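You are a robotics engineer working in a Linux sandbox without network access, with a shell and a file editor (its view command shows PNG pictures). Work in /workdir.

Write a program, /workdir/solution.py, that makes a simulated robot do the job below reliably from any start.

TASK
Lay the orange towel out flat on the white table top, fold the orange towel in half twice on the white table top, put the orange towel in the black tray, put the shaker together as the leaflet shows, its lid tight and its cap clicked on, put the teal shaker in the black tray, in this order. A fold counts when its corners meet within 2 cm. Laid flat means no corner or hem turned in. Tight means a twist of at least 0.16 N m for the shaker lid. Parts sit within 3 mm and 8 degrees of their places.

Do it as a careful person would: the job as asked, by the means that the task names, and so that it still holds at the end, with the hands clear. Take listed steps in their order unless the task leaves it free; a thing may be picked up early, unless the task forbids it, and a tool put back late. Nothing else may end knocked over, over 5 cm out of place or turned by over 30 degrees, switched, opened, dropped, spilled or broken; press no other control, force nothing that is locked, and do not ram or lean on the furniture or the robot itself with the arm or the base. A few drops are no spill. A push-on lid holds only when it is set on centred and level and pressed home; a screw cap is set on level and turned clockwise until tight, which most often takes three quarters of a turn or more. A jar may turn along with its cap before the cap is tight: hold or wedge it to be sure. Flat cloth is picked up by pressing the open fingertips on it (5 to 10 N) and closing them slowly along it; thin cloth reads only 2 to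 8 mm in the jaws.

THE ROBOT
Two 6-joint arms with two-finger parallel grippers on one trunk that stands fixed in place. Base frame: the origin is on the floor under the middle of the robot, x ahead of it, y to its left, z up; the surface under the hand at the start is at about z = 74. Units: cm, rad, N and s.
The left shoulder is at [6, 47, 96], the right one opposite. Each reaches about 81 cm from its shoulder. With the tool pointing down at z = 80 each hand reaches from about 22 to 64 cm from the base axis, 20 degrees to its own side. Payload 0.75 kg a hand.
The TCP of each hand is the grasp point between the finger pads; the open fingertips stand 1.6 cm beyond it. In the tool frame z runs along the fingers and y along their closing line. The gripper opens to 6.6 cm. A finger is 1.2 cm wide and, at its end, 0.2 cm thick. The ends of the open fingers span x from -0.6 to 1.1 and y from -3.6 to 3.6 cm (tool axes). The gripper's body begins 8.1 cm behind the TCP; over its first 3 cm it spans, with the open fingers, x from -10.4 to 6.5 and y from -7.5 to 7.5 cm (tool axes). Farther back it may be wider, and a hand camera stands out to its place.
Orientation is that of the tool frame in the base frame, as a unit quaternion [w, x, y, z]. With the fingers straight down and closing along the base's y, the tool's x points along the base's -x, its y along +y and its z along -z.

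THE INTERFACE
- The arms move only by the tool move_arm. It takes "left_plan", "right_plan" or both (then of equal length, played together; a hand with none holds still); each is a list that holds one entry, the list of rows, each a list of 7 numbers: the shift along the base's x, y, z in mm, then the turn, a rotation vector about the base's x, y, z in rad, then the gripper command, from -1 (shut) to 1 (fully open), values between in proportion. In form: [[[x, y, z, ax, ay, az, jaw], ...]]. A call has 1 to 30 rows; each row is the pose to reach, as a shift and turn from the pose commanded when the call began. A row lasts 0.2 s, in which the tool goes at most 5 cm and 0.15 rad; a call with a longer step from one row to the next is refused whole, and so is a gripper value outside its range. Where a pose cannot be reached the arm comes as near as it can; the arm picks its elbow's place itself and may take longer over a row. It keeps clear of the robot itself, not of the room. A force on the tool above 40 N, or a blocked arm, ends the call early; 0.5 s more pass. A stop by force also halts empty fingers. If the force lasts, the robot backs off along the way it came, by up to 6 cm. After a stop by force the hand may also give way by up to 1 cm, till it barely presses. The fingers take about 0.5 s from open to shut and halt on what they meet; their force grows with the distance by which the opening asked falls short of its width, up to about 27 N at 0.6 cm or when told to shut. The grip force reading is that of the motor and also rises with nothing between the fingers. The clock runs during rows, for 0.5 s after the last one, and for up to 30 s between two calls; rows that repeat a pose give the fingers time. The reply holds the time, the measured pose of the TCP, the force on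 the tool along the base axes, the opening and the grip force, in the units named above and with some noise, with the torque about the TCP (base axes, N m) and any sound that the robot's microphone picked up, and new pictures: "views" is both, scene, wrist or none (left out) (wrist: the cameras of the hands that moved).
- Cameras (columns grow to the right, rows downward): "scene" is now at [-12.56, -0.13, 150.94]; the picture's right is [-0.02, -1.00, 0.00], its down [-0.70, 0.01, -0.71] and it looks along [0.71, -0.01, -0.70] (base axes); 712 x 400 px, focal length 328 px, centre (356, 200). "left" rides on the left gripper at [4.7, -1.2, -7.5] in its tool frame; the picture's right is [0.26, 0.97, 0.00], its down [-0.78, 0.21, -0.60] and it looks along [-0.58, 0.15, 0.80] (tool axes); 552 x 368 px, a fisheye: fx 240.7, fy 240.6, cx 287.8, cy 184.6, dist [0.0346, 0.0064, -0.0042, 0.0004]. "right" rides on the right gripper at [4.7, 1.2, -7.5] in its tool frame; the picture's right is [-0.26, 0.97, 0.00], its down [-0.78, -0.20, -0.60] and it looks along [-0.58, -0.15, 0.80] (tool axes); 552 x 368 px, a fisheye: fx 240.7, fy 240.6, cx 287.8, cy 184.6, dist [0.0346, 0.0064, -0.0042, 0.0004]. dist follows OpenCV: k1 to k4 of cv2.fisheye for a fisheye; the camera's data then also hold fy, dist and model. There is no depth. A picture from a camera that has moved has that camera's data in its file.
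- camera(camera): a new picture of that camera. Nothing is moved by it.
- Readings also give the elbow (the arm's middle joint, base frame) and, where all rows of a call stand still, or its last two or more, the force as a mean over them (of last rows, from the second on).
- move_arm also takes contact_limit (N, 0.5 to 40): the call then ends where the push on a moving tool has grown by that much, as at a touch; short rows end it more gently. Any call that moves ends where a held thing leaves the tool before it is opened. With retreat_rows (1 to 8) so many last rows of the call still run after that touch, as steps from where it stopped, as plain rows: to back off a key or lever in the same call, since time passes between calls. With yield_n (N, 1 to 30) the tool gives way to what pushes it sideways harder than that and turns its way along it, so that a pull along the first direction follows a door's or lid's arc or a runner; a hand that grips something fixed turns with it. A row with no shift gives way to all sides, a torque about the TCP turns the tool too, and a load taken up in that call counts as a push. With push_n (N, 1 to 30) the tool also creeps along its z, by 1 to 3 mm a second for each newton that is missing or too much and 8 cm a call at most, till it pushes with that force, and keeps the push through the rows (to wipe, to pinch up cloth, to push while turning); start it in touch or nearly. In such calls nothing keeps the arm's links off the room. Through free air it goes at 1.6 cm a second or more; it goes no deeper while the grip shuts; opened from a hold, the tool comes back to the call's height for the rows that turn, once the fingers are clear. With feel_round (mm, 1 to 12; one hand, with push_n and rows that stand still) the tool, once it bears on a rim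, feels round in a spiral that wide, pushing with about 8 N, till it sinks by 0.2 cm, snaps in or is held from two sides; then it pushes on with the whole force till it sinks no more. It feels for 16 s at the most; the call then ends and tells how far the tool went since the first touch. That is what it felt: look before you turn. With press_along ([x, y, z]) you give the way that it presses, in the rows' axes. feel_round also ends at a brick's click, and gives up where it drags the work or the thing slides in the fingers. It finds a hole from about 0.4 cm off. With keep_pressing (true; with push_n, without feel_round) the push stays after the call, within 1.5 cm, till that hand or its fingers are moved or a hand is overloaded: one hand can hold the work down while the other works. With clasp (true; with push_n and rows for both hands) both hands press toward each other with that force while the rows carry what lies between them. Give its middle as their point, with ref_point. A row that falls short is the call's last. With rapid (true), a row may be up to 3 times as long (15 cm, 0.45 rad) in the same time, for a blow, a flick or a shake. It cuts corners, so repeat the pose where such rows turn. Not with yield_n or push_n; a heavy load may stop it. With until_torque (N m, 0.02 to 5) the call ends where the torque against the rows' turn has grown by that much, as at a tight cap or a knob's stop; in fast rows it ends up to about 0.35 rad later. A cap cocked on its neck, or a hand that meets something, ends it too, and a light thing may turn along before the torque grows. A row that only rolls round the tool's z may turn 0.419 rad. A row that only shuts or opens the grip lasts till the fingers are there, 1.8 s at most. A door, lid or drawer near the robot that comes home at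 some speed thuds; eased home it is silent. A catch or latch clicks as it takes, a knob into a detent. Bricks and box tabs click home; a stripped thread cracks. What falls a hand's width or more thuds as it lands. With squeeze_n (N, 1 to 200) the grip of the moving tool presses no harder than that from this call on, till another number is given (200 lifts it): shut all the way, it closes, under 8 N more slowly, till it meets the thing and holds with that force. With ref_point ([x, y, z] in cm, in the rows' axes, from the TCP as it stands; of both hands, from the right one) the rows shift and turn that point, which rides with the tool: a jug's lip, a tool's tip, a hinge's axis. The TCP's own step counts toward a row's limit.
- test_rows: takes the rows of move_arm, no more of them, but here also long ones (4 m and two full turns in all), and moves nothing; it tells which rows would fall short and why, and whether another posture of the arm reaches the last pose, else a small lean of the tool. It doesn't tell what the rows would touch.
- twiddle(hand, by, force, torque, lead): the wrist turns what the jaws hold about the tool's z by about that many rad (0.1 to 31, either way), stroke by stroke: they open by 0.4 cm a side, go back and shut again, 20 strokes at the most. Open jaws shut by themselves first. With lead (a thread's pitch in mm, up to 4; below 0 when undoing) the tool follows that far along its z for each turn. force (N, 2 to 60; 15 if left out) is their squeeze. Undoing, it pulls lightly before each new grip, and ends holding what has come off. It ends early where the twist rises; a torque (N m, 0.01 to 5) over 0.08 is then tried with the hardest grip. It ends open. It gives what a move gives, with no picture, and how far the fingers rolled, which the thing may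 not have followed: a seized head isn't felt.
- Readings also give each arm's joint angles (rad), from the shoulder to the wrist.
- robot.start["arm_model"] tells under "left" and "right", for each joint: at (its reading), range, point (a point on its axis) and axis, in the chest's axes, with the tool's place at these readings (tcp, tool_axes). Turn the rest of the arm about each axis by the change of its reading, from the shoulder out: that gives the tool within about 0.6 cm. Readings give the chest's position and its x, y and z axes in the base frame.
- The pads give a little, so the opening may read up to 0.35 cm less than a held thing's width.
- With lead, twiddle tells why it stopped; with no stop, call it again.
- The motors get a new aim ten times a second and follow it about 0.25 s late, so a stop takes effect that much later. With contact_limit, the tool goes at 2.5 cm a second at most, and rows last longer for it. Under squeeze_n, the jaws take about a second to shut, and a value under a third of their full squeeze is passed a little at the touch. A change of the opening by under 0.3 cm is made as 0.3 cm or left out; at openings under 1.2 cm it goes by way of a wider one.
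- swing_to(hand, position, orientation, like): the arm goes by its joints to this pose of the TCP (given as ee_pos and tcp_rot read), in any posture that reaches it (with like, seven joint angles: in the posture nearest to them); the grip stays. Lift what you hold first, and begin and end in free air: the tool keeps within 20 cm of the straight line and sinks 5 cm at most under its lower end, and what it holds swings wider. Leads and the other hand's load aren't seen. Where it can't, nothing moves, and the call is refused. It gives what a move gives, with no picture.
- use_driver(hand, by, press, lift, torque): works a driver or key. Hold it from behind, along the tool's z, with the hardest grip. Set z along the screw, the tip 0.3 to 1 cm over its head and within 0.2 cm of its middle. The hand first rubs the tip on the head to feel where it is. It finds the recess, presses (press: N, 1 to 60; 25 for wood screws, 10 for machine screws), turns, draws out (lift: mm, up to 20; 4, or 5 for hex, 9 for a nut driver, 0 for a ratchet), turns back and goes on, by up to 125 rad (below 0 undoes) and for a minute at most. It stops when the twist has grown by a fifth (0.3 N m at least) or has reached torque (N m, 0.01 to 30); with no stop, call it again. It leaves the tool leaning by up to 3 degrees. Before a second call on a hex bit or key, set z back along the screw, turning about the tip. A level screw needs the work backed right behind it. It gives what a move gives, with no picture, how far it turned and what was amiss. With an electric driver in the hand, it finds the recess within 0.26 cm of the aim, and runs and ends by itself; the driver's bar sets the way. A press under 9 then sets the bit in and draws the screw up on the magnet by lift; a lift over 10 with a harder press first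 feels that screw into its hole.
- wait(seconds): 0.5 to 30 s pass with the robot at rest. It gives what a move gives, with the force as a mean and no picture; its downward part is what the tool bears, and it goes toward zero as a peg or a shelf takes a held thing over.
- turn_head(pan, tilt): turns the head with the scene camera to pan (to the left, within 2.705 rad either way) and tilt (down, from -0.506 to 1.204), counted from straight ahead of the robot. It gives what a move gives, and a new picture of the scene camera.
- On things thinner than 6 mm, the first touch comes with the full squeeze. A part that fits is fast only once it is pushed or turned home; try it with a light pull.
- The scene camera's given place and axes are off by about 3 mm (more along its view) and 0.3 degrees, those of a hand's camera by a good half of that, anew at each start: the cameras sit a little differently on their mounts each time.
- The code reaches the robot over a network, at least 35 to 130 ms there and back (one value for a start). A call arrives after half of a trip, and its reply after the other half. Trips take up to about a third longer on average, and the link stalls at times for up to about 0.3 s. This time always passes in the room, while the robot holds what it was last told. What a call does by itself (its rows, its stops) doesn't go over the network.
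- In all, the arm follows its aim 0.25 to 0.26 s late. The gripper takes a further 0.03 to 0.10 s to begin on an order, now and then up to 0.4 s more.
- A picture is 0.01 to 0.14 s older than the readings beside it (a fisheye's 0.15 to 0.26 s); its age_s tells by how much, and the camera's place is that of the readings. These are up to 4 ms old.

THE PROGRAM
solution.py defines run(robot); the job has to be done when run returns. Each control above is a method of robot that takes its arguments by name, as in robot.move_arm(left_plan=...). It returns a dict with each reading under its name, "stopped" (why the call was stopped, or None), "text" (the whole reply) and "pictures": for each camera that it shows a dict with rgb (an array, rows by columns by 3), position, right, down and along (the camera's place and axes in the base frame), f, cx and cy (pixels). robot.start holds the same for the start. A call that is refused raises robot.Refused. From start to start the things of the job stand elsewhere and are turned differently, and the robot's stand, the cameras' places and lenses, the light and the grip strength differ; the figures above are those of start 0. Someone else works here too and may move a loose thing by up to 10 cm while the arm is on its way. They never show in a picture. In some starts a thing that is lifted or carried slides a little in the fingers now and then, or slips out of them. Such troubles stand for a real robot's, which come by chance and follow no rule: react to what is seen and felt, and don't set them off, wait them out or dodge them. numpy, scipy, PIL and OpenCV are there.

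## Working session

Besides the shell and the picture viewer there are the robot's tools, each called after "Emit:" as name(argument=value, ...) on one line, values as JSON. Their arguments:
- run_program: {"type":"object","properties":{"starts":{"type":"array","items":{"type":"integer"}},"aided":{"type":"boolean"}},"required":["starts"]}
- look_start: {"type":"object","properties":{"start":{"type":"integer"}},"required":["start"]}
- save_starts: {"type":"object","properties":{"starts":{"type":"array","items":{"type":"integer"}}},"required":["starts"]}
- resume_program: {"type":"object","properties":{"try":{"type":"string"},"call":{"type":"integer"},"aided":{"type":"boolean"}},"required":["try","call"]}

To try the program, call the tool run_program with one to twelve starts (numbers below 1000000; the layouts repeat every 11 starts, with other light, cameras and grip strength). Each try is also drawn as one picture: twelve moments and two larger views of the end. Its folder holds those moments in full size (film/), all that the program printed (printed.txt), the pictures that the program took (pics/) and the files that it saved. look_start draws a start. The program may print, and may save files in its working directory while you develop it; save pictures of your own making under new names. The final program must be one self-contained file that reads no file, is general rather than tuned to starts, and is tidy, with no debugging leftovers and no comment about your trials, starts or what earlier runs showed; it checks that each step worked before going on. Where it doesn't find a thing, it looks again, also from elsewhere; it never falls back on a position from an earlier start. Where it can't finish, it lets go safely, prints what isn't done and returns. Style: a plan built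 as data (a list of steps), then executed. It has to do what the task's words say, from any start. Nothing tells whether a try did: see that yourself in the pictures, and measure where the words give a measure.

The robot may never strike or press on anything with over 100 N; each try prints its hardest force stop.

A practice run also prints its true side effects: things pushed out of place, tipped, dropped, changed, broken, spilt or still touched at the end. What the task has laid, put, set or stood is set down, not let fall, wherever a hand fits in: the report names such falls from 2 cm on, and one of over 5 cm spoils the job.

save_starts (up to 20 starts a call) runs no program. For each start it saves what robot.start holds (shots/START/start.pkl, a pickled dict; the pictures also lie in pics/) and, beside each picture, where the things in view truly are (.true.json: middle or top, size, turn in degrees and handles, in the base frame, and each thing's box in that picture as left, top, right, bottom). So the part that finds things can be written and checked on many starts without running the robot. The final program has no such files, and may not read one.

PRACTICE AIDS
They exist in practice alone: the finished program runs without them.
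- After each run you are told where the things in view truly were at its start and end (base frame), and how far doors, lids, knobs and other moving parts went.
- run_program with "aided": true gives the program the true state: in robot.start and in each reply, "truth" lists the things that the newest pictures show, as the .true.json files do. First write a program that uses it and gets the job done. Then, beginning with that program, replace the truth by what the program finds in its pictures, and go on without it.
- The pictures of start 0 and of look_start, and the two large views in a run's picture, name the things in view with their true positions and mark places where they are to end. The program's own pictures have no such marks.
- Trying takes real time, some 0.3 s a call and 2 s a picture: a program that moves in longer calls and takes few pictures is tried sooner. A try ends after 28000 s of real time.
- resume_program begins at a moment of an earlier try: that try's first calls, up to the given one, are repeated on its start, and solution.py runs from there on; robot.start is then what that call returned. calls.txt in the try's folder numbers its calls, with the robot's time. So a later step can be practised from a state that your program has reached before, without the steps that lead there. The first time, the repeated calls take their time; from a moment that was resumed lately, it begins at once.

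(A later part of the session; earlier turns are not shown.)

```bash
cd /workdir; cat src/a_core.py src/b_rig.py
```

```text
"""Spread, fold and stow a towel, then build a shaker and stow it, with two arms.

Units are cm, N and degrees (joints: rad) in the robot's base frame. The job is the
list PLAN at the end of this file; run() executes it step by step.
"""
import collections
import functools
import itertools

import cv2
import numpy as np
from scipy import ndimage
from scipy.optimize import least_squares
from scipy.spatial.transform import Rotation

UP = np.array([0.0, 0.0, 1.0])
FINGERS_DOWN = np.diag([-1.0, 1.0, -1.0])
TIP = 1.6                 # the fingertips stand this far beyond the TCP
PAD = 0.25                # the middle of the pads lies this far along the tool's x
TIPS = np.array([PAD, 0.0, TIP])
FULL_OPENING = 6.6


class Trouble(Exception):
    """A step cannot be finished."""


# ---------------------------------------------------------------- geometry

def unit(v):
    v = np.asarray(v, float)
    return v / np.maximum(np.linalg.norm(v, axis=-1, keepdims=True), 1e-12)


def norm(v):
    return float(np.linalg.norm(v))


def expm(rotvec):
    return cv2.Rodrigues(np.asarray(rotvec, float))[0]


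def logm(R):
    return cv2.Rodrigues(np.asarray(R, float))[0].ravel()


def turn(axis, degrees):
    return expm(unit(axis) * np.radians(degrees))


def heading(degrees):
    return np.array([np.cos(np.radians(degrees)), np.sin(np.radians(degrees)), 0.0])


def bearing(v):
    return float(np.degrees(np.arctan2(v[1], v[0])))


def wrap(degrees, period=360.0):
    return (degrees + period / 2) % period - period / 2


def at(point, z):
    return np.array([point[0], point[1], z], float)


def tool(yaw=0.0, lean=0.0, toward=None):
    """Fingers down, hand camera looking along `yaw`, fingertips leant toward a bearing."""
    side = heading((yaw if toward is None else toward) - 90)
    return turn(side, lean) @ turn(UP, yaw) @ FINGERS_DOWN


# ---------------------------------------------------------------- cameras

class View:
    """A picture together with the pose and the lens of its camera."""

    def __init__(self, picture, position=None, axes=None, hand=None):
        self.picture, self.hand, self.labels = picture, hand, None
        self.rgb = np.ascontiguousarray(picture["rgb"], np.uint8)
        self.p = np.array(picture["position"], float) if position is None else position
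        self.R = camera_axes(picture) if axes is None else axes
        self.focal = np.array([picture["f"], picture.get("fy", picture["f"])], float)
        self.centre = np.array([picture["cx"], picture["cy"]], float) - 0.5
        self.fisheye = picture.get("model") == "fisheye"
        self.dist = np.array(picture["dist"], float) if self.fisheye else None

    def _bend(self, angle):
        return angle * np.polyval(np.r_[self.dist[::-1], 1.0], angle ** 2)

    def project(self, points):
        q = (np.asarray(points, float) - self.p) @ self.R
        if not self.fisheye:
            return q[..., :2] / np.maximum(q[..., 2:], 1e-6) * self.focal + self.centre
        r = np.maximum(np.hypot(q[..., 0], q[..., 1]), 1e-9)
        scale = self._bend(np.minimum(np.arctan2(r, q[..., 2]), 1.7)) / r
        return q[..., :2] * scale[..., None] * self.focal + self.centre

    def own_rays(self, pixels):
        xy = (np.asarray(pixels, float) - self.centre) / self.focal
        if not self.fisheye:
            return unit(np.concatenate([xy, np.ones_like(xy[..., :1])], -1))
        r = np.maximum(np.linalg.norm(xy, axis=-1, keepdims=True), 1e-9)
        angles = np.linspace(0, 1.6, 400)
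        angle = np.interp(r, self._bend(angles), angles)
        return np.concatenate([xy / r * np.sin(angle), np.cos(angle)], -1)

    def rays(self, pixels):
        return self.own_rays(pixels) @ self.R.T

    def on_level(self, pixels, z):
        """Where the rays through these pixels meet the level plane at height z."""
        d = self.rays(pixels)
        return self.p + d * ((z - self.p[2]) / np.minimum(d[..., 2:], -1e-3))

    def sample(self, image, pixels):
        grid = np.asarray(pixels, np.float32).reshape(-1, pixels.shape[-2], 2)
        out = cv2.remap(image, grid, None, cv2.INTER_LINEAR, borderMode=cv2.BORDER_CONSTANT)
        return out.reshape(pixels.shape[:-1] + image.shape[2:])


def camera_axes(picture):
    axes = np.array([picture["right"], picture["down"], picture["along"]], float).T
    return Rotation.from_matrix(axes).as_matrix()


# ---------------------------------------------------------------- arms

class Kinematics:
    """The arm as its motors read it."""

    def __init__(self, model, chest):
        self.used = [i for i, a in enumerate(model["axis"]) if norm(a) > 0.5]
        self.zero = np.array(model["at"])[self.used]
        self.points = np.array(model["point"])[self.used] + chest
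        self.axes = unit(np.array(model["axis"])[self.used])
        self.tcp = np.array(model["tcp"]) + chest
        self.R = Rotation.from_matrix(np.array(model["tool_axes"]).T).as_matrix()
        self.low, self.high = (np.array(model["range"])[self.used] + [0.02, -0.02]).T
        self.low[2] = 0.48        # the elbow stays short of stretched
        self.shoulder = self.points[1]

    def forward(self, q):
        R, t, axes, points = np.eye(3), np.zeros(3), [], []
        for axis, point, angle in zip(self.axes, self.points, q - self.zero):
            axes.append(R @ axis)
            points.append(R @ point + t)
            Q = expm(axis * angle)
            t, R = t + R @ (point - Q @ point), R @ Q
        p, axes = R @ self.tcp + t, np.array(axes)
        return p, R @ self.R, np.vstack([np.cross(axes, p - np.array(points)).T, axes.T])

    def inverse(self, p, R, q, offsets):
        """Joint angles near q that give this pose, or None."""
        for _ in range(50):
            p1, R1, J = self.forward(q + offsets)
            miss = np.r_[p - p1, 20 * logm(R @ R1.T)]
            if norm(miss) < 0.005:
                return q
            J[3:] *= 20
            step = J.T @ np.linalg.solve(J @ J.T + 0.5 * np.eye(6), miss)
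            before, q = q, np.clip(q + step * min(1, 0.3 / max(abs(step).max(), 1e-9)), self.low, self.high)
            if norm(q - before) < 0.001 * min(norm(miss), 1):
                break
        return q if norm(miss) < 0.1 else None

    def levers(self, q):
        """How far the hand's weight hangs out from each joint, in m."""
        _, R, J = self.forward(q)
        return (J[:3] + np.cross(J[3:].T, -12 * R[:, 2] - 2 * R[:, 0]).T)[2] / 100


class Arm:
    """One arm: its readings, its calibration and the friction in its joints."""

    BAND = np.array([4.0, 12.0, 8.5, 2.0, 2.4, 4.5]) * 1e-3    # dead band of each joint
    SAG = np.array([0.0, 42.0, 35.0, 0.0, 0.0, 0.0]) * 1e-3    # droop per metre of lever
    WEIGHT = 18.0                                              # the load that this droop stands for

    def __init__(self, side, start):
        self.side = side
        self.sign = 1.0 if side == "left" else -1.0
        self.kin = Kinematics(start["arm_model"][side], np.array(start["chest position"]))
        self.offsets, self.shift = np.zeros(6), np.zeros(3)
        self.read(start)
        self.aim = self.q + self.sag(self.q)
        self.jaw = 1.0
        picture = start["pictures"][side]
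        p, R = self.pose()
        self.camera_p, self.camera_R = R.T @ (picture["position"] - p), R.T @ camera_axes(picture)

    def read(self, reply):
        self.q = np.array(reply[self.side + "_joint angles"])[self.kin.used]
        self.opening = reply[self.side + "_opening"]

    def sag(self, q):
        return self.SAG * self.kin.levers(q)

    def pose(self, q=None):
        p, R, _ = self.kin.forward((self.q if q is None else q) + self.offsets)
        return p + self.shift, R

    @property
    def p(self):
        return self.pose()[0]

    @property
    def R(self):
        return self.pose()[1]

    def solve(self, p, R, q=None):
        if q is None:
            away = p - self.kin.shoulder
            q = np.array([-self.sign * np.arctan2(away[1], away[0]), 0.3, 1.3, 0.0, 1.3, 0.0])
            R0 = self.kin.forward(q)[1]
            q[5] = self.kin.forward(q)[2][3:, 5] @ logm(R @ R0.T)
        return self.kin.inverse(p - self.shift, R, q, self.offsets)

    def outward(self, p):
        return bearing(p[:2] - self.kin.shoulder[:2])

    def reaches(self, p, R, spare=1.0):
        """Whether the arm gets there with this much to spare, clear of the trunk and without a straight wrist."""
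        p = np.asarray(p, float)
        beyond = spare * unit(p - self.kin.shoulder)
        q = self.solve(p + beyond, R)
        if q is None or q[4] < 0.22:
            return False
        read_p, read_R, _ = self.kin.forward(q)
        wrist = read_p - beyond - 8.4 * read_R[:, 2]
        return wrist[0] > 25.2 or wrist[2] > 93.5

    def reaching(self, point, R):
        """The pose that has the fingertips at this point: these axes, or leant otherwise as the reach asks."""
        lean, axis = np.degrees(np.arccos(np.clip(-R[2, 2], -1, 1))), np.cross(UP, R[:, 2])
        upright, outward = turn(axis, lean) @ R, heading(self.outward(point) - 90)
        for leant in itertools.chain((turn(axis, less) @ R for less in np.arange(0, lean, 3)),
                                     (turn(outward, more) @ upright for more in np.r_[0:91:3, -3:-22:-3])):
            if self.reaches(point - leant @ TIPS, leant):
                return point - leant @ TIPS, leant
        raise Trouble(f"the {self.side} hand cannot reach {np.round(point)}")

    def touching(self, point, yaw=None, lean=0.0, toward=0.0):
        """The pose that has the fingertips at this point, leant toward a bearing as far as the reach allows."""
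        return self.reaching(point, tool(self.outward(point) if yaw is None else yaw, lean, toward))

    @property
    def tips(self):
        return self.p + self.R @ TIPS

    @property
    def holding(self):
        return self.jaw < -0.9 and self.opening > 0.1

    def bearing_down(self, force):
        """The joint command that makes the tool press straight down from where it is."""
        return self.q + self.sag(self.q) - self.SAG * self.kin.forward(self.q)[2][2] / 100 * force / self.WEIGHT

    def view(self, picture, q=None):
        p, R = self.pose(q)
        opening = self.opening if q is None else FULL_OPENING
        return View(picture, p + R @ self.camera_p, R @ self.camera_R, (p, R, opening))

    def route(self, poses):
        """From here through these poses: in straight lines, or by the joints where the arm cannot follow those."""
        route, q = [self.pose()], self.q
        for p, R in poses:
            p, end = np.asarray(p, float), q
            for pose in glide([route[-1], (p, R)], 12):
                end = None if end is None else self.solve(*pose, end)
            if end is None:
                end = next((way for way in (self.solve(p, R), self.solve(p, R, q)) if way is not None), None)
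                if end is None:
                    raise Trouble(f"the {self.side} hand cannot reach {np.round(p)}")
                route += [self.pose(q + share * (end - q)) for share in np.arange(1, 10) / 10]
            route.append((p, R))
            q = end
        return route

    def aims(self, path):
        """Joint commands that make the tool follow the path in spite of droop and friction."""
        q, rest = self.q, self.q
        slack = np.clip((self.aim - q - self.sag(q)) / self.BAND, -1, 1)
        aims = []
        for p, R, _ in path:
            q = self.solve(p, R, q)
            if q is None:
                raise Trouble(f"the {self.side} hand cannot reach {np.round(p)}")
            moves = abs(q - rest) > 0.0008
            slack, rest = np.where(moves, np.sign(q - rest), slack), np.where(moves, q, rest)
            aims.append(rest + self.sag(rest) + self.BAND * slack)
        return aims

    def rows(self, aims, jaws):
        p0, R0, _ = self.kin.forward(self.aim)
        poses = [self.kin.forward(aim) for aim in aims]
        return [[float(v) for v in np.r_[10 * (p - p0), logm(R @ R0.T), jaw]]
                for (p, R, _), jaw in zip(poses, jaws)]

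    def loosen(self):
        """In free air the command lies within the dead band of the reading."""
        rest = self.q + self.sag(self.q)
        self.aim = rest + np.clip(self.aim - rest, -self.BAND, self.BAND)


def jaw_for(opening):
    return float(np.clip(2 * opening / FULL_OPENING - 1, -1, 1))


def rows_needed(poses, speed):
    length = sum(norm(b[0] - a[0]) for a, b in zip(poses, poses[1:]))
    angle = sum(norm(logm(b[1] @ a[1].T)) for a, b in zip(poses, poses[1:]))
    return int(np.ceil(1.25 * max(length / (0.2 * speed), angle / 0.1, 0.7)))


def glide(poses, count):
    """`count` poses along the polyline through these, easing in and out."""
    spans = [max(norm(b[0] - a[0]), 25 * norm(logm(b[1] @ a[1].T)), 1e-6)
             for a, b in zip(poses, poses[1:])]
    marks = np.r_[0, np.cumsum(spans)] / sum(spans)
    t = (np.arange(count) + 0.5) / count
    pace = np.minimum(1, np.minimum(t, 1 - t) / 0.18 + 0.05)
    out = []
    for s in np.cumsum(pace) / pace.sum():
        k = min(np.searchsorted(marks, s) - 1, len(spans) - 1)
        u = (s - marks[k]) / (marks[k + 1] - marks[k])
        (p0, R0), (p1, R1) = poses[k], poses[k + 1]
        out.append((p0 + u * (p1 - p0), expm(u * logm(R1 @ R0.T)) @ R0))
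    return out


class Rig:
    """The robot, moved in calibrated coordinates."""

    def __init__(self, robot):
        self.robot = robot
        self.left, self.right = Arm("left", robot.start), Arm("right", robot.start)
        self.arms = (self.left, self.right)
        self.scene_shift, self.scene_turn = np.zeros(3), np.eye(3)
        self.reply = robot.start
        self.heard = ""

    def other(self, arm):
        return self.right if arm is self.left else self.left

    def call(self, name, **arguments):
        try:
            self.reply = getattr(self.robot, name)(**arguments)
        except self.robot.Refused as refusal:
            raise Trouble(f"{name} was refused: {refusal}")
        for arm in self.arms:
            arm.read(self.reply)
        self.heard += str(self.reply.get("heard") or "")
        return self.reply

    def send(self, commands, free=True, **options):
        """Play joint commands, {arm: (aims, jaws)}; tell whether all rows ran."""
        count = max(len(aims) for aims, _ in commands.values())
        for first in range(0, count, 30):
            steps = range(first, min(first + 30, count))
            parts = {arm: ([aims[min(k, len(aims) - 1)] for k in steps],
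                           [jaws[min(k, len(jaws) - 1)] for k in steps])
                     for arm, (aims, jaws) in commands.items()}
            plans = {arm.side + "_plan": [arm.rows(*part)] for arm, part in parts.items()}
            reply = self.call("move_arm", **plans, **options)
            stopped = reply["stopped"] or "robot's body" in reply["text"]
            for arm, (aims, jaws) in parts.items():
                arm.aim = arm.q + arm.sag(arm.q) if stopped else aims[-1]
                arm.jaw = jaws[-1]
            if stopped:
                return False
        for arm in commands:
            if free:
                arm.loosen()
        return True

    def follow(self, routes, speed=12.0, opening=None, hold=1, free=True, **options):
        """Move the hands together, each through its list of (position, axes)."""
        routes = {arm: arm.route(poses) for arm, poses in routes.items()}
        count = max(rows_needed(poses, speed) for poses in routes.values())
        for _ in range(4):
            commands = {}
            for arm, poses in routes.items():
                jaw = arm.jaw if opening is None else jaw_for(opening)
                path = [(p, R, jaw) for p, R in glide(poses, count)]
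                path += path[-1:] * hold
                commands[arm] = (arm.aims(path), [jaw] * len(path))
            if all(self.steps_fit(arm, aims) for arm, (aims, _) in commands.items()):
                break
            count = int(count * 1.4) + 1
        return self.send(commands, free, **options)

    @staticmethod
    def steps_fit(arm, aims):
        poses = [arm.kin.forward(aim) for aim in [arm.aim] + aims]
        return all(norm(b[0] - a[0]) < 4.8 and norm(logm(b[1] @ a[1].T)) < 0.145
                   for a, b in zip(poses, poses[1:]))

    def move(self, arm, p=None, R=None, **options):
        pose = (arm.p if p is None else p, arm.R if R is None else R)
        return self.follow({arm: [pose]}, **options)

    def settle(self, arm, p, R, within=0.08, **options):
        """Move there and correct until the readings agree."""
        for _ in range(4):
            if not self.move(arm, p, R, **options):
                return False
            if norm(arm.p - p) < within and norm(logm(arm.R @ R.T)) < 0.012:
                break
        return True

    def creep(self, arm, p, R):
        """A short, exact step: each joint keeps the lead that it needed on the step before."""
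        goal = arm.solve(p, R, arm.q)
        if goal is None:
            raise Trouble(f"the {arm.side} hand cannot reach {np.round(p)}")
        lack, lead = goal - arm.q, arm.aim - arm.q - arm.sag(arm.q)
        way = np.sign(lack) * (abs(lack) > 0.0007)
        lead = np.where(way == 0, 0.7 * lead, way * np.clip(way * lead, 0.7 * arm.BAND, 1.4 * arm.BAND))
        return self.steer(arm, goal + arm.sag(goal) + lead, 2 + int(2 * norm(p - arm.p)))

    def sink(self, arm, p, R, lag=0.45):
        """Creep straight down to a pose; tell whether nothing held the hand up."""
        for z in np.linspace(arm.p[2], p[2], 2 + int(abs(arm.p[2] - p[2]) / 0.7))[1:]:
            if not self.creep(arm, at(p, z), R) or arm.p[2] > z + lag:
                return False
        if norm(arm.p - p) > 0.15:
            self.creep(arm, p, R)
        return norm(arm.p - p) < 0.35

    def swing(self, arm, p, R):
        """Go there by the joints, which may take the wrist through its straight position."""
        q = arm.solve(p, R)
        if q is None:
            raise Trouble(f"the {arm.side} hand cannot reach {np.round(p)}")
        aim, like = q + arm.sag(q), np.zeros(7)
        like[arm.kin.used] = aim
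        p, R, _ = arm.kin.forward(aim)
        self.call("swing_to", hand=arm.side, position=p.tolist(), like=like.tolist(),
                  orientation=np.roll(Rotation.from_matrix(R).as_quat(), 1).tolist())
        arm.aim = aim
        arm.loosen()

    def steer(self, arm, aim, rows, **options):
        """Change the joint command evenly, over so many rows."""
        aims = list(np.linspace(arm.aim, aim, rows + 1)[1:]) + [aim]
        return self.send({arm: (aims, [arm.jaw] * len(aims))}, free=False, **options)

    def grip(self, arms, opening, rows=1, **options):
        """Change only the opening, over so many rows."""
        commands = {}
        for arm in arms:
            jaws = np.linspace(arm.jaw, jaw_for(opening), rows + 1)[1:]
            commands[arm] = ([arm.aim] * (rows + 2), list(jaws))
        return self.send(commands, free=False, **options)

    def picture(self, camera):
        return self.robot.camera(camera=camera)["pictures"][camera]

    def look(self, arm):
        return arm.view(self.picture(arm.side))

    def scene(self, picture=None):
        picture = picture or self.picture("scene")
        return View(picture, picture["position"] + self.scene_shift,
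                    self.scene_turn @ camera_axes(picture))


# ---------------------------------------------------------------- calibration

TABLE = 74.0              # the calibrated frame is tied to the table top by touch


def features(view):
    grey = cv2.cvtColor(view.rgb, cv2.COLOR_RGB2GRAY)
    dark = (grey < 0.3 * np.percentile(grey, 90)).astype(np.uint8)
    robot_body = cv2.morphologyEx(dark, cv2.MORPH_OPEN, np.ones((21 if view.fisheye else 13,) * 2))
    sift = cv2.SIFT_create(contrastThreshold=0.015)
    points, codes = sift.detectAndCompute(grey, 1 - cv2.dilate(robot_body, np.ones((9, 9))))
    if len(points) < 2:
        return np.zeros((0, 3)), np.zeros((0, 128))
    pixels = np.array([point.pt for point in points]) - 0.25
    return view.own_rays(pixels), np.sqrt(codes / codes.sum(1, keepdims=True))


def match_views(views):
    """Pairs of rays, in camera axes, that two pictures have to the same spot."""
    found = [features(view) for view in views]
    pairs = []
    for i, j in itertools.combinations(range(len(views)), 2):
        (rays_i, codes_i), (rays_j, codes_j) = found[i], found[j]
        if min(len(rays_i), len(rays_j)) < 2:
            continue
        a, b = rays_i @ views[i].R.T, rays_j @ views[j].R.T
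        spots = views[i].p + a * (TABLE + 3 - views[i].p[2]) / np.minimum(a[:, 2:], -0.05)
        near = unit(spots - views[j].p) @ b.T > np.cos(np.radians(22))
        likeness = np.where(near, codes_i @ codes_j.T, 0)
        best = likeness.argmax(1)
        second, first = np.sqrt(np.maximum(2 - 2 * np.sort(likeness, 1)[:, -2:], 0)).T
        mutual = likeness.argmax(0)[best] == np.arange(len(a))
        for k in np.nonzero(mutual & (first < 0.75 * second) & (first < 0.49))[0]:
            pairs.append((i, j, rays_i[k], rays_j[best[k]]))
    return [np.array(column) for column in zip(*pairs)]


def fingertips(arm, pictures):
    """The sharp corners of the open fingers: (place in the tool frame, pixel)."""
    light = np.max([p["rgb"].mean(2) / np.percentile(p["rgb"], 90) for p in pictures], 0).astype(np.float32)
    view = View(pictures[0], arm.camera_p, arm.camera_R)
    steps = np.arange(-13, 13, 0.2)
    for side in (-1, 1):
        corner = np.array([0.83, side * 3.35, TIP])
        guess = view.project(corner)
        way = unit(guess - view.project(corner + [-0.6, side * 0.15, -0.8]))
        grid = guess + np.stack(np.meshgrid(steps, steps), -1)
        patch = view.sample(light, grid)
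        dark = grid[patch < np.percentile(patch, [3, 80]).mean()]
        yield corner, dark[dark @ way > (dark @ way).max() - 0.5].mean(0)


class Calibration:
    """Joint offsets and camera mounts, from what the cameras see in common and from touches."""

    HAND = np.r_[np.radians([1.5, 1, 1, 3, 3, 3]), [0.3] * 3, np.radians([0.2] * 3), [0.12] * 3]
    SPREAD = np.r_[HAND, HAND, np.radians([0.3] * 3), [0.3] * 3]

    def __init__(self, rig, shots, scene_picture):
        self.rig, self.shots, self.scene_picture = rig, shots, scene_picture
        self.mounts = [(arm.camera_p, arm.camera_R) for arm in rig.arms]
        self.touches = []
        self.tips = []
        for arm in rig.arms:
            own = [picture for owner, _, picture in shots if owner is arm]
            self.tips += [(arm, own[0], corner, pixel) for corner, pixel in fingertips(arm, own)]
        self.x = np.zeros(len(self.SPREAD))
        self.pairs = match_views(self.views())
        if not self.pairs:
            raise Trouble("the cameras see nothing in common")

    def views(self):
        return [arm.view(picture, q) for arm, q, picture in self.shots] + [self.rig.scene(self.scene_picture)]

    def adopt(self, x):
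        x = x * self.SPREAD
        for arm, (p, R), own in zip(self.rig.arms, self.mounts, x[:30].reshape(2, 15)):
            arm.offsets, arm.shift = own[:6], own[6:9]
            arm.camera_R, arm.camera_p = expm(own[9:12]) @ R, p + own[12:]
        self.rig.scene_turn, self.rig.scene_shift = expm(x[30:33]), x[33:]

    def misses(self, x):
        """By how many pixels each pair of rays fails to meet."""
        self.adopt(x)
        views = self.views()
        places, axes = np.array([v.p for v in views]), np.array([v.R for v in views])
        i, j, a, b = self.pairs
        a, b = np.einsum("nij,nj->ni", axes[i], a), np.einsum("nij,nj->ni", axes[j], b)
        base = unit(places[j] - places[i])
        na, nb = np.cross(base, a), np.cross(base, b)
        return 240 * (na * b).sum(1) / np.sqrt((na ** 2).sum(1) + (nb ** 2).sum(1) + 1e-9)

    def fit(self, scales):
        def residuals(x):
            seen = self.misses(x) * weights
            felt = [(lowest_tip(*arm.pose(q), 0.0) - TABLE) / 0.03 for arm, q in self.touches]
            tips = [View(picture, arm.camera_p, arm.camera_R).project(corner) - pixel
                    for arm, picture, corner, pixel in self.tips]
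            return np.r_[seen, felt, np.ravel(tips) / 0.6, x]

        for scale in scales:
            weights = 1 / (1 + (self.misses(self.x) / scale) ** 2) / max(scale, 1.5)
            self.x = least_squares(residuals, self.x, max_nfev=3).x
        good = abs(self.misses(self.x)) < 1.2
        owners = np.array([arm.side for arm, _, _ in self.shots] + ["scene"])
        return {side: int((good & ((owners[self.pairs[0]] == side) | (owners[self.pairs[1]] == side))).sum())
                for side in ("left", "right", "scene")}


def lowest_tip(p, R, opening):
    """The height of the lowest corner of the fingertips."""
    return p[2] + TIP * R[2, 2] + min(0.83 * R[2, 0], -0.3 * R[2, 0]) - (opening / 2 + 0.2) * abs(R[2, 1])
```

```bash
cd /workdir; cat src/d_bench.py; cat dev/towelx.py; cat dev/x17.py | tail -30; cat dev/common.py
```

```text
# ---------------------------------------------------------------- the bench

# (position, camera bearing, lean, bearing of the lean) from which the hands look the table over
OUTLOOKS = {
    "left": [((33, 30, 102), 0, 0, 0), ((42, 45, 98), -60, 10, -60), ((30, 38, 104), -20, 22, 0),
             ((50, 45, 100), -85, 12, -130), ((48, 24, 99), 20, 18, -40), ((30, 20, 98), 15, 15, 100),
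             ((38, 14, 99), 55, 12, -45), ((42, 12, 100), -20, 30, -45)],
    "right": [((33, -28, 102), 20, 8, 20), ((45, -35, 98), 60, 20, 80), ((30, -35, 100), -40, 10, -10),
              ((48, -22, 97), 30, 20, 30), ((52, -15, 98), 85, 20, 40), ((40, -5, 98), 45, 30, 55),
              ((30, -8, 96), 20, 15, 100), ((38, -10, 95), 70, 10, 20)]}
TOWEL = (44.6, 29.4)
TRAY = (36.5, 24.0)       # its length and width, as the rim shows from the head
TRAY_FLOOR = 0.4
HIGH = 97.0               # at this height a hand passes over everything on the table
BODY = np.array([(x, y, z) for x in (-10.4, -6, -2, 2, 6.5) for y in (-7.5, -3.7, 0, 3.7, 7.5)
                 for z in (-8.1, -12.0, -17.0)])


def hand_points(p, R, opening):
    fingers = [(PAD + x * half, side * (opening / 2 + y * depth), z)
               for z, half, depth in ((TIP, 0.6, 0.3), (0.0, 0.8, 0.9), (-2.0, 1.2, 1.9), (-5.0, 2.0, 3.6))
               for side in (-1, 1) for x in (-1, 1) for y in (0, 1)]
    return p + np.vstack([fingers, BODY]) @ R.T


class Bench:
    """What is known about the things on the table, and moves that keep clear of them."""

    def __init__(self, rig):
        self.rig = rig
        self.grid = Grid((15, 70), (-70, 50), 0.25)
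        self.places = {}          # part: its foot, while it stands free on the table
        self.eye = None           # the bearing of the ring's eye there
        self.inset = None         # for each cell, how far it lies inside the white top
        self.near = None          # the x from which the towel is laid out
        self.tray = None          # its middle, and the bearing of its long axis

    # -- looking

    def park(self, *arms):
        routes = {}
        for arm in arms or [arm for arm in self.rig.arms if not arm.holding]:
            home = np.array([25.0, 55.0 * arm.sign, 104.0])
            if norm(arm.p - home) > 2:
                self.rise(arm)
                if arm.q[4] < 0:
                    self.rig.swing(arm, arm.p, tool(arm.outward(arm.p), 35))
                routes[arm] = [(home, tool())]
        if routes and not self.rig.follow(routes, speed=20):
            self.rig.follow(routes, speed=10)

    def tour(self, arm, outlooks):
        shots = []
        for p, *orientation in outlooks:
            self.rig.move(arm, p, tool(*orientation), speed=18, hold=2)
            shots.append((arm, arm.q, self.rig.picture(arm.side)))
        self.park(arm)
        return shots

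    def look_around(self):
        self.park()
        shots = self.tour(self.rig.left, [OUTLOOKS["left"][k] for k in (0, 4, 7, 5)])
        return [arm.view(picture, q) for arm, q, picture in shots] + [self.rig.scene()]

    def map_table(self, scene):
        labels = labelled(scene)
        white = largest(cv2.morphologyEx((self.grid.seen(scene, labels == WHITE) > 0.5).astype(np.uint8),
                                         cv2.MORPH_OPEN, disc(6)))
        top = cv2.fillConvexPoly(np.zeros(white.shape, np.uint8), cv2.convexHull(cv2.findNonZero(
            white.astype(np.uint8))), 1)
        top = cv2.erode(top, disc(3))         # the camera also sees the top's edges
        self.inset = ndimage.distance_transform_edt(top) * self.grid.step
        self.near = self.grid.points[..., 0][self.inset > 0].min() + 4.0
        self.find_tray(scene)

    def find_tray(self, scene):
        grid = Grid((self.near - 3, 90), (-75, 50), 0.25)
        light = scene.rgb.max(2)
        white = np.percentile(self.grid.seen(scene, light)[self.inset > 0], 70)
        dark = (light < 0.5 * white) & (np.ptp(scene.rgb, axis=2) < 0.2 * white)
        dark = ndimage.binary_fill_holes(grid.seen(scene, dark, TABLE + 2.0) > 0.5)
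        cells = largest(cv2.morphologyEx(dark.astype(np.uint8), cv2.MORPH_OPEN, disc(12)))
        if cells.sum() * grid.step ** 2 < 400:
            raise Trouble("the tray is not to be seen")
        a, b, c, _ = grid.place(cv2.boxPoints(cv2.minAreaRect(cv2.findNonZero(cells.astype(np.uint8)))))
        self.tray = ((a + c) / 2, wrap(bearing(max(b - a, c - b, key=norm)), 180))
        self.follow_tray(scene)

    def follow_tray(self, scene):
        """Fit the tray to the white round it, of which the arm may hide a part."""
        (middle, along), (length, width) = self.tray, TRAY
        grid = Grid.around(middle, 34, 0.5)
        white = grid.seen(scene, labelled(scene) == WHITE, TABLE + 2.0)
        near = np.linalg.norm(grid.points - middle, axis=-1) < 12
        cells = Grid.around(np.zeros(2), 23, 0.5).points[1:, 1:]
        fits = []
        for angle in along + np.arange(-30, 31, 2):
            own = abs(cells @ turn(UP, angle))
            off = np.maximum(own[..., 0] - length / 2, own[..., 1] - width / 2)
            score = cv2.filter2D(white, -1, (abs(off - 1) < 1) - 2.0 * (off < -0.3))
            score = np.where(near, score - 2 * np.linalg.norm(grid.points - middle, axis=-1), -np.inf)
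            best = np.unravel_index(np.argmax(score), score.shape)
            fits.append((score[best] - 0.5 * abs(angle - along), grid.points[best], angle))
        self.tray = max(fits, key=lambda f: f[0])[1:]

    def find_parts(self, views, parts):
        """Note where these parts stand; tell whether all were found."""
        for part in parts:
            self.places.pop(part, None)
            self.note(part, views, self.grid)
        return all(part in self.places for part in parts)

    def spot_again(self, part, view):
        """Where a view shows the part now, near where it was; None if it does not show it."""
        return self.note(part, [view], Grid.around(self.places[part], 13, 0.25))

    def note(self, part, views, grid):
        foot = part.find(views, grid, self.at_hand(grid.points))
        if foot is not None:
            self.places[part] = foot
            if part is RING:
                self.eye = ring_eye(max(views, key=lambda view: part.clearness(view, foot)), foot)
        return foot

    # -- free room

    def inset_at(self, points):
        return self.grid.value(self.inset, points)

    def at_hand(self, points):
        """Whether these points lie on the bare table, within the left hand's reach."""
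        reach = np.linalg.norm((points - self.rig.left.kin.shoulder)[..., :2], axis=-1)
        return (self.inset_at(points) > 0) & (self.off_tray(points) > -1) & (reach < 68)

    def off_tray(self, points):
        middle, along = self.tray
        return (abs((points - middle) @ turn(UP, along))[..., :2] - np.array(TRAY) / 2).max(-1)

    def tray_edge(self, depth):
        """How far left the tray reaches beside the near stretch of the table, so deep."""
        middle, along = self.tray
        shares = np.linspace(-0.5, 0.5, 70)
        points = (middle + shares[:, None, None] * TRAY[0] * heading(along)
                  + shares[:, None] * TRAY[1] * heading(along + 90))
        return points[points[..., 0] < self.near + depth + 2][:, 1].max(initial=-99.0)

    def zone(self):
        """The near right corner of the stretch on which the towel is laid out."""
        return np.array([self.near, max(self.tray_edge(TOWEL[1]) + 3.0, -0.5 * TOWEL[0] - 3), TABLE])

    def off_zone(self, points):
        low = self.zone()
        return np.maximum(low - points, points - low - [TOWEL[1], TOWEL[0], 0.0])[..., :2].max(-1)

    def room(self, points, but=()):
        """How far each point is from the nearest part."""
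        room = np.full(points.shape[:-1], 99.0)
        for part, foot in self.places.items():
            if part not in but:
                beside = np.linalg.norm((points - foot)[..., :2], axis=-1) - part.extent
                room = np.minimum(room, np.maximum(beside, points[..., 2] - foot[2] - part.height))
        return room

    def hand_room(self, p, R, opening, but=()):
        return self.room(hand_points(p, R, opening), but).min()

    # -- moving

    def rise(self, arm, height=HIGH, **options):
        """Straight up, leaning or drawing in as far as the arm's reach asks."""
        if arm.p[2] > height - 1:
            return True
        inward = -heading(arm.outward(arm.p))
        for back in range(0, 30, 2):
            p = at(arm.p, height) + back * inward
            if arm.solve(p, arm.R, arm.q) is not None:
                break
        first = at(arm.p, min(arm.p[2] + 4, height))
        route = [(first, arm.R)] if arm.solve(first, arm.R, arm.q) is not None else []
        return (self.rig.follow({arm: route + [(p, arm.R)]}, **options)
                or self.rig.follow({arm: [(arm.p + [2.0, 0.0, 3.0], arm.R), (p, arm.R)]}, speed=8))

    def go(self, arm, p, R, opening=None):
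        """Take the empty hand to a pose, over the top if the direct way is not clear."""
        poses = glide([arm.pose(), (p, R)], 20)
        if (min(self.hand_room(*pose, FULL_OPENING) for pose in poses) > 1.5
                and min(arm.p[2], p[2]) > TABLE + 7):
            return self.rig.move(arm, p, R, speed=16, opening=opening)
        self.rise(arm, speed=16)
        inward = -heading(arm.outward(p))
        above = next((q for q in (at(p, max(p[2], HIGH)) + back * inward for back in range(0, 30, 2))
                      if arm.reaches(q, R, 0.3)), p)
        return self.rig.follow({arm: [(above, R), (p, R)]}, speed=16, opening=opening)


def calibrate(job):
    rig, bench = job.rig, job.bench
    rig.follow({arm: [((25, 55 * arm.sign, 104), tool())] for arm in rig.arms}, speed=18, opening=FULL_OPENING)
    scene = rig.call("turn_head", pan=0.0, tilt=0.8)["pictures"]["scene"]
    shots = [shot for arm in rig.arms for shot in bench.tour(arm, OUTLOOKS[arm.side])]
    calibration = Calibration(rig, shots, scene)
    calibration.fit((12, 6, 3, 1.5, 0.8, 0.8))
    views = calibration.views()
    bench.map_table(views[-1])
    bench.find_parts(views, PARTS)
    bare = bench.grid.seen(views[-1], labelled(views[-1]) == WHITE) > 0.5
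    spots = bench.grid.points[ndimage.distance_transform_edt(bare & (bench.inset > 0)) * bench.grid.step > 4.5]
    for arm, wanted in ((rig.left, (33, 2)), (rig.right, (45, -18)), (rig.right, (32, -8))):
        for spot in sorted(spots[::7], key=lambda s: norm(s[:2] - wanted)):
            R = tool(arm.outward(spot))
            if bench.hand_room(at(spot, TABLE + 2), R, FULL_OPENING) > 2.5 and arm.reaches(spot, R):
                bench.go(arm, at(spot, TABLE + 5), R, opening=0)
                for z in TABLE + np.arange(2.8, -0.5, -0.7):
                    rig.move(arm, at(spot, z), R, speed=3, free=False)
                    if arm.p[2] > z + 0.45:
                        calibration.touches.append((arm, arm.q))
                        break
                rig.move(arm, at(spot, TABLE + 8), R, opening=FULL_OPENING)
                break
        if arm is rig.left:
            bench.park(arm)
    bench.park()
    agreeing = calibration.fit((0.8, 0.8))
    if min(agreeing.values()) < 20:
        raise Trouble("the cameras do not agree")
    views = calibration.views()
    bench.map_table(views[-1])
    bench.find_parts(views, PARTS)
def peer(job,arm,point,yaw,back,lean,up,name,t):
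    R=tool(yaw,lean); p=at(point,TABLE+up)-back*heading(yaw)-R@arm.camera_p
    if not arm.reaches(p,R,0.3): print('   cannot peer',name); return
    if norm(arm.p-p)>16: job.bench.go(arm,p+2*UP,R,opening=FULL_OPENING)
    job.rig.move(arm,p,R,opening=FULL_OPENING,hold=2,speed=10)
    keep(_look(job.rig,arm),name,truth=t)
def closeup(job,tag,full=True):
    rig=job.rig; _scene(rig); t=rig.robot.truth['orange towel']; c=np.array(t['own_corners']); mid=np.array(t.get('centre',c.mean(0))[:2])
    if tag=='f1': groups=[(rig.left,c[c[:,1]>mid[1]],-45,-90),(rig.right,c[c[:,1]<=mid[1]],45,90)]
    elif tag=='f3': groups=[(rig.right,c,job.bench.tray[1]+45,job.bench.tray[1])]
    else: groups=[(rig.left,c,-45,-90)]
    for arm,g,yaw,side in groups:
        if not len(g): continue
        p=g.mean(0); top={'f1':1.6,'f3':3.6}.get(tag,3.0); n='close_%s_%s_'%(tag,arm.side)
        peer(job,arm,p,yaw,0,-6,top+11.5,n+'a',t)
        if not full: continue
        if tag=='f3': peer(job,arm,p,side+80,9,0,top+10.5,n+'b',t)
        peer(job,arm,p,side,10,0,top+10.5,n+'c',t)
        if tag!='f3': peer(job,arm,p,side,13,25,8.3,n+'d',t)
        job.bench.rise(arm)
    if tag[:2]=='f2': job.bench.park(rig.left)
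def cached(robot,k):
    job,_=restore('048_start%d/ck_calibrate.pkl'%k); rig=job.rig; rig.robot=Spy(robot); rig.reply=robot.start
    for arm in rig.arms: arm.read(robot.start); arm.aim=arm.q+arm.sag(arm.q); arm.jaw=1.0
    job.bench.tray=job.bench.tray[:2]
    rig.follow({arm: [((25, 55 * arm.sign, 104), tool())] for arm in rig.arms}, speed=18, opening=FULL_OPENING)
    rig.call("turn_head", pan=0.0, tilt=0.8); job.bench.follow_tray(rig.scene())
    return job
def towel_loop(job,limit,flat=False,stow=True):
    rig=job.rig; L=[logged(s) for s in PLAN]
    def go(i):
        ok=attempt(job,L[i].do,L[i].check)
        if not ok: attempt(job,L[i].tidy)
        return ok
    while rig.reply.get('time',0)<limit:
        if not flat and not go(2): continue
        flat=False
        if go(3) is None: continue
        attempt(job,lambda j: closeup(j,'f1'))
        if gaps(job)[1]>3.5: continue
        for _ in range(3):
            r=go(4)
            if r is not None or gaps(job)[1]>3.5 or gaps(job)[2]<38: break
        if r is None: continue
        attempt(job,lambda j: closeup(j,'f2'))
        if gaps(job)[5]>6.0: continue
        if not stow: continue
        for _ in range(3):
            r=go(5)
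            if r is not None or gaps(job)[5]>6.0: break
        if r is not None: attempt(job,lambda j: closeup(j,'f3')); return True
    def go(i):
        ok=attempt(job,L[i].do,L[i].check)
        if not ok: attempt(job,L[i].tidy)
        return ok
    while rig.reply.get('time',0)<limit:
        if not flat and not go(2): continue
        flat=False
        if go(3) is None: continue
        attempt(job,lambda j: closeup(j,'f1'))
        if gaps(job)[1]>3.5: continue
        for _ in range(3):
            r=go(4)
            if r is not None or gaps(job)[1]>3.5 or gaps(job)[2]<38: break
        if r is None: continue
        attempt(job,lambda j: closeup(j,'f2'))
        if gaps(job)[5]>6.0: continue
        if not stow: continue
        for _ in range(3):
            r=go(5)
            if r is not None or gaps(job)[5]>6.0: break
        if r is not None: attempt(job,lambda j: closeup(j,'f3')); return True
def main(robot):
    global LEAD
    import re; k=int(re.search(r'start(\d+)',os.getcwd()).group(1))
    job=cached(robot,k); LEAD=(12.0,16.0)[k%2]; print('VARIANT',LEAD); steps(job,1,1)
    if k in (25,26,28,31):
        steps(job,6); attempt(job,clear_hands); towel_loop(job,1150,stow=False)
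    else:
        towel_loop(job,700); steps(job,6)
    attempt(job,clear_hands)
def show(r):
    if isinstance(r,dict): return {a.side:show(c) for a,c in r.items()}
    return r if np.isscalar(r) or r is None else (r.point[:2].round(1).tolist(),round(bearing(r.inward)),float(round(r.flaw,2)))
def tw(job, tag):
    rig=job.rig; v=_scene(rig); t = rig.robot.truth['orange towel']; keep(v, tag + '_scene', truth=t); c=np.array(t['own_corners'])
    print('>>',tag, 'c%d'%rig.robot.n, t['own_corners'], t['lies_open'], t['top_z'], 'open', rig.left.opening, rig.right.opening); return c
def traced(name):
    f=globals()[name]
    def g(job,*a,**k):
        r=f(job,*a,**k); print(name,'->',show(r)); tw(job,name); return r
    globals()[name]=g
for n in ('trail','stretch','lay_tips'): traced(n)
_pu=pinch_up
def pinch_up(job,pinches):
    _pu(job,pinches); print('PINCH',[(a.side[0],p.layers,p.spot[:2].round(1).tolist(),float(p.rolls[1]),int(np.degrees(np.arccos(-p.R[2,2]))),round(p.opening,1),a.opening) for a,p in pinches.items()]); tw(job,'pinch_up')
def gaps(job):
    c=np.array(job.rig.robot.truth['orange towel']['own_corners'])[:,:2]
    return np.sort([norm(a-b) for a,b in itertools.combinations(c,2)])
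_me=measures
def measures(b,*a):
    print('   box',None if b is None else (b[:,:2].round(1).tolist(),sides(b))); return _me(b,*a)
_ex=Flap.excess
def excess(s,b,v):
    e=_ex(s,b,v); t=s.arm.tips
    print('     K',s.arm.side[0],s.corner[:2],'radius %.2f excess %.2f'%(s.radius,-9 if e is None else e),'tips',t,b.rig.robot.truth.get('orange towel',{}).get('own_corners')); return e
Flap.excess=excess
_oc=open_on_cloth
def open_on_cloth(job,*a,**k): print('   tips',*[x.tips for x in a[0]],'lean',*[int(np.degrees(np.arccos(-x.R[2,2]))) for x in a[0]]); tw(job,'before_open'); _oc(job,*a,**k); tw(job,'opened')
LOOSE=[]
def logged(step):
    name=getattr(step.do,'__name__',None) or step.do.keywords['part'].name
    def check(job):
        ok=step.check(job); tw(job,name) if name in('spread','fold_lengthwise','fold_crosswise','stow_towel') else T(job,name,name)
        line='CHECK %s %s c%d t%.0f'%(name,ok,job.rig.robot.n,job.rig.reply.get('time',0))
        if name in('fold_lengthwise','fold_crosswise','stow_towel'): line+=' gaps %s'%gaps(job)[:2 if name=='fold_lengthwise' else 6]
        if name=='spread': line+=' open %s'%job.rig.robot.truth['orange towel']['lies_open']
        print(line)
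        if ok or name in LOOSE: mark(job,name)
        return ok or name in LOOSE
    return step._replace(check=check)
def steps(job,first=0,last=99):
    print('LEFT',[s.name for s in execute(job,[logged(s) for s in PLAN[:last+1]],first)])
def variant(robot,n): return int(round(100*robot.start['left_ee_pos'][0]))%n
def run(robot):
    try: main(robot)
    except Exception: print(traceback.format_exc()); builtins.print(traceback.format_exc().splitlines()[-1])
def T(job,tag,*names):
    keep(_scene(job.rig),tag+'_scene'); t=job.rig.robot.truth
    print('>>',tag,'c%d'%job.rig.robot.n,' | '.join('%s %s z%s y%d t%d'%(n.split()[-1],true_foot(t[n])[:2],t[n]['foot_top_z'][0],t[n]['yaw'],t[n]['tilt']) for n in NAMES if n in t and (NAMES[n].name in names or NAMES[n] is BOTTLE)),'L',job.rig.left.tips,job.rig.left.opening,'R',job.rig.right.p,'F',job.rig.reply['left_ft_force'])
```

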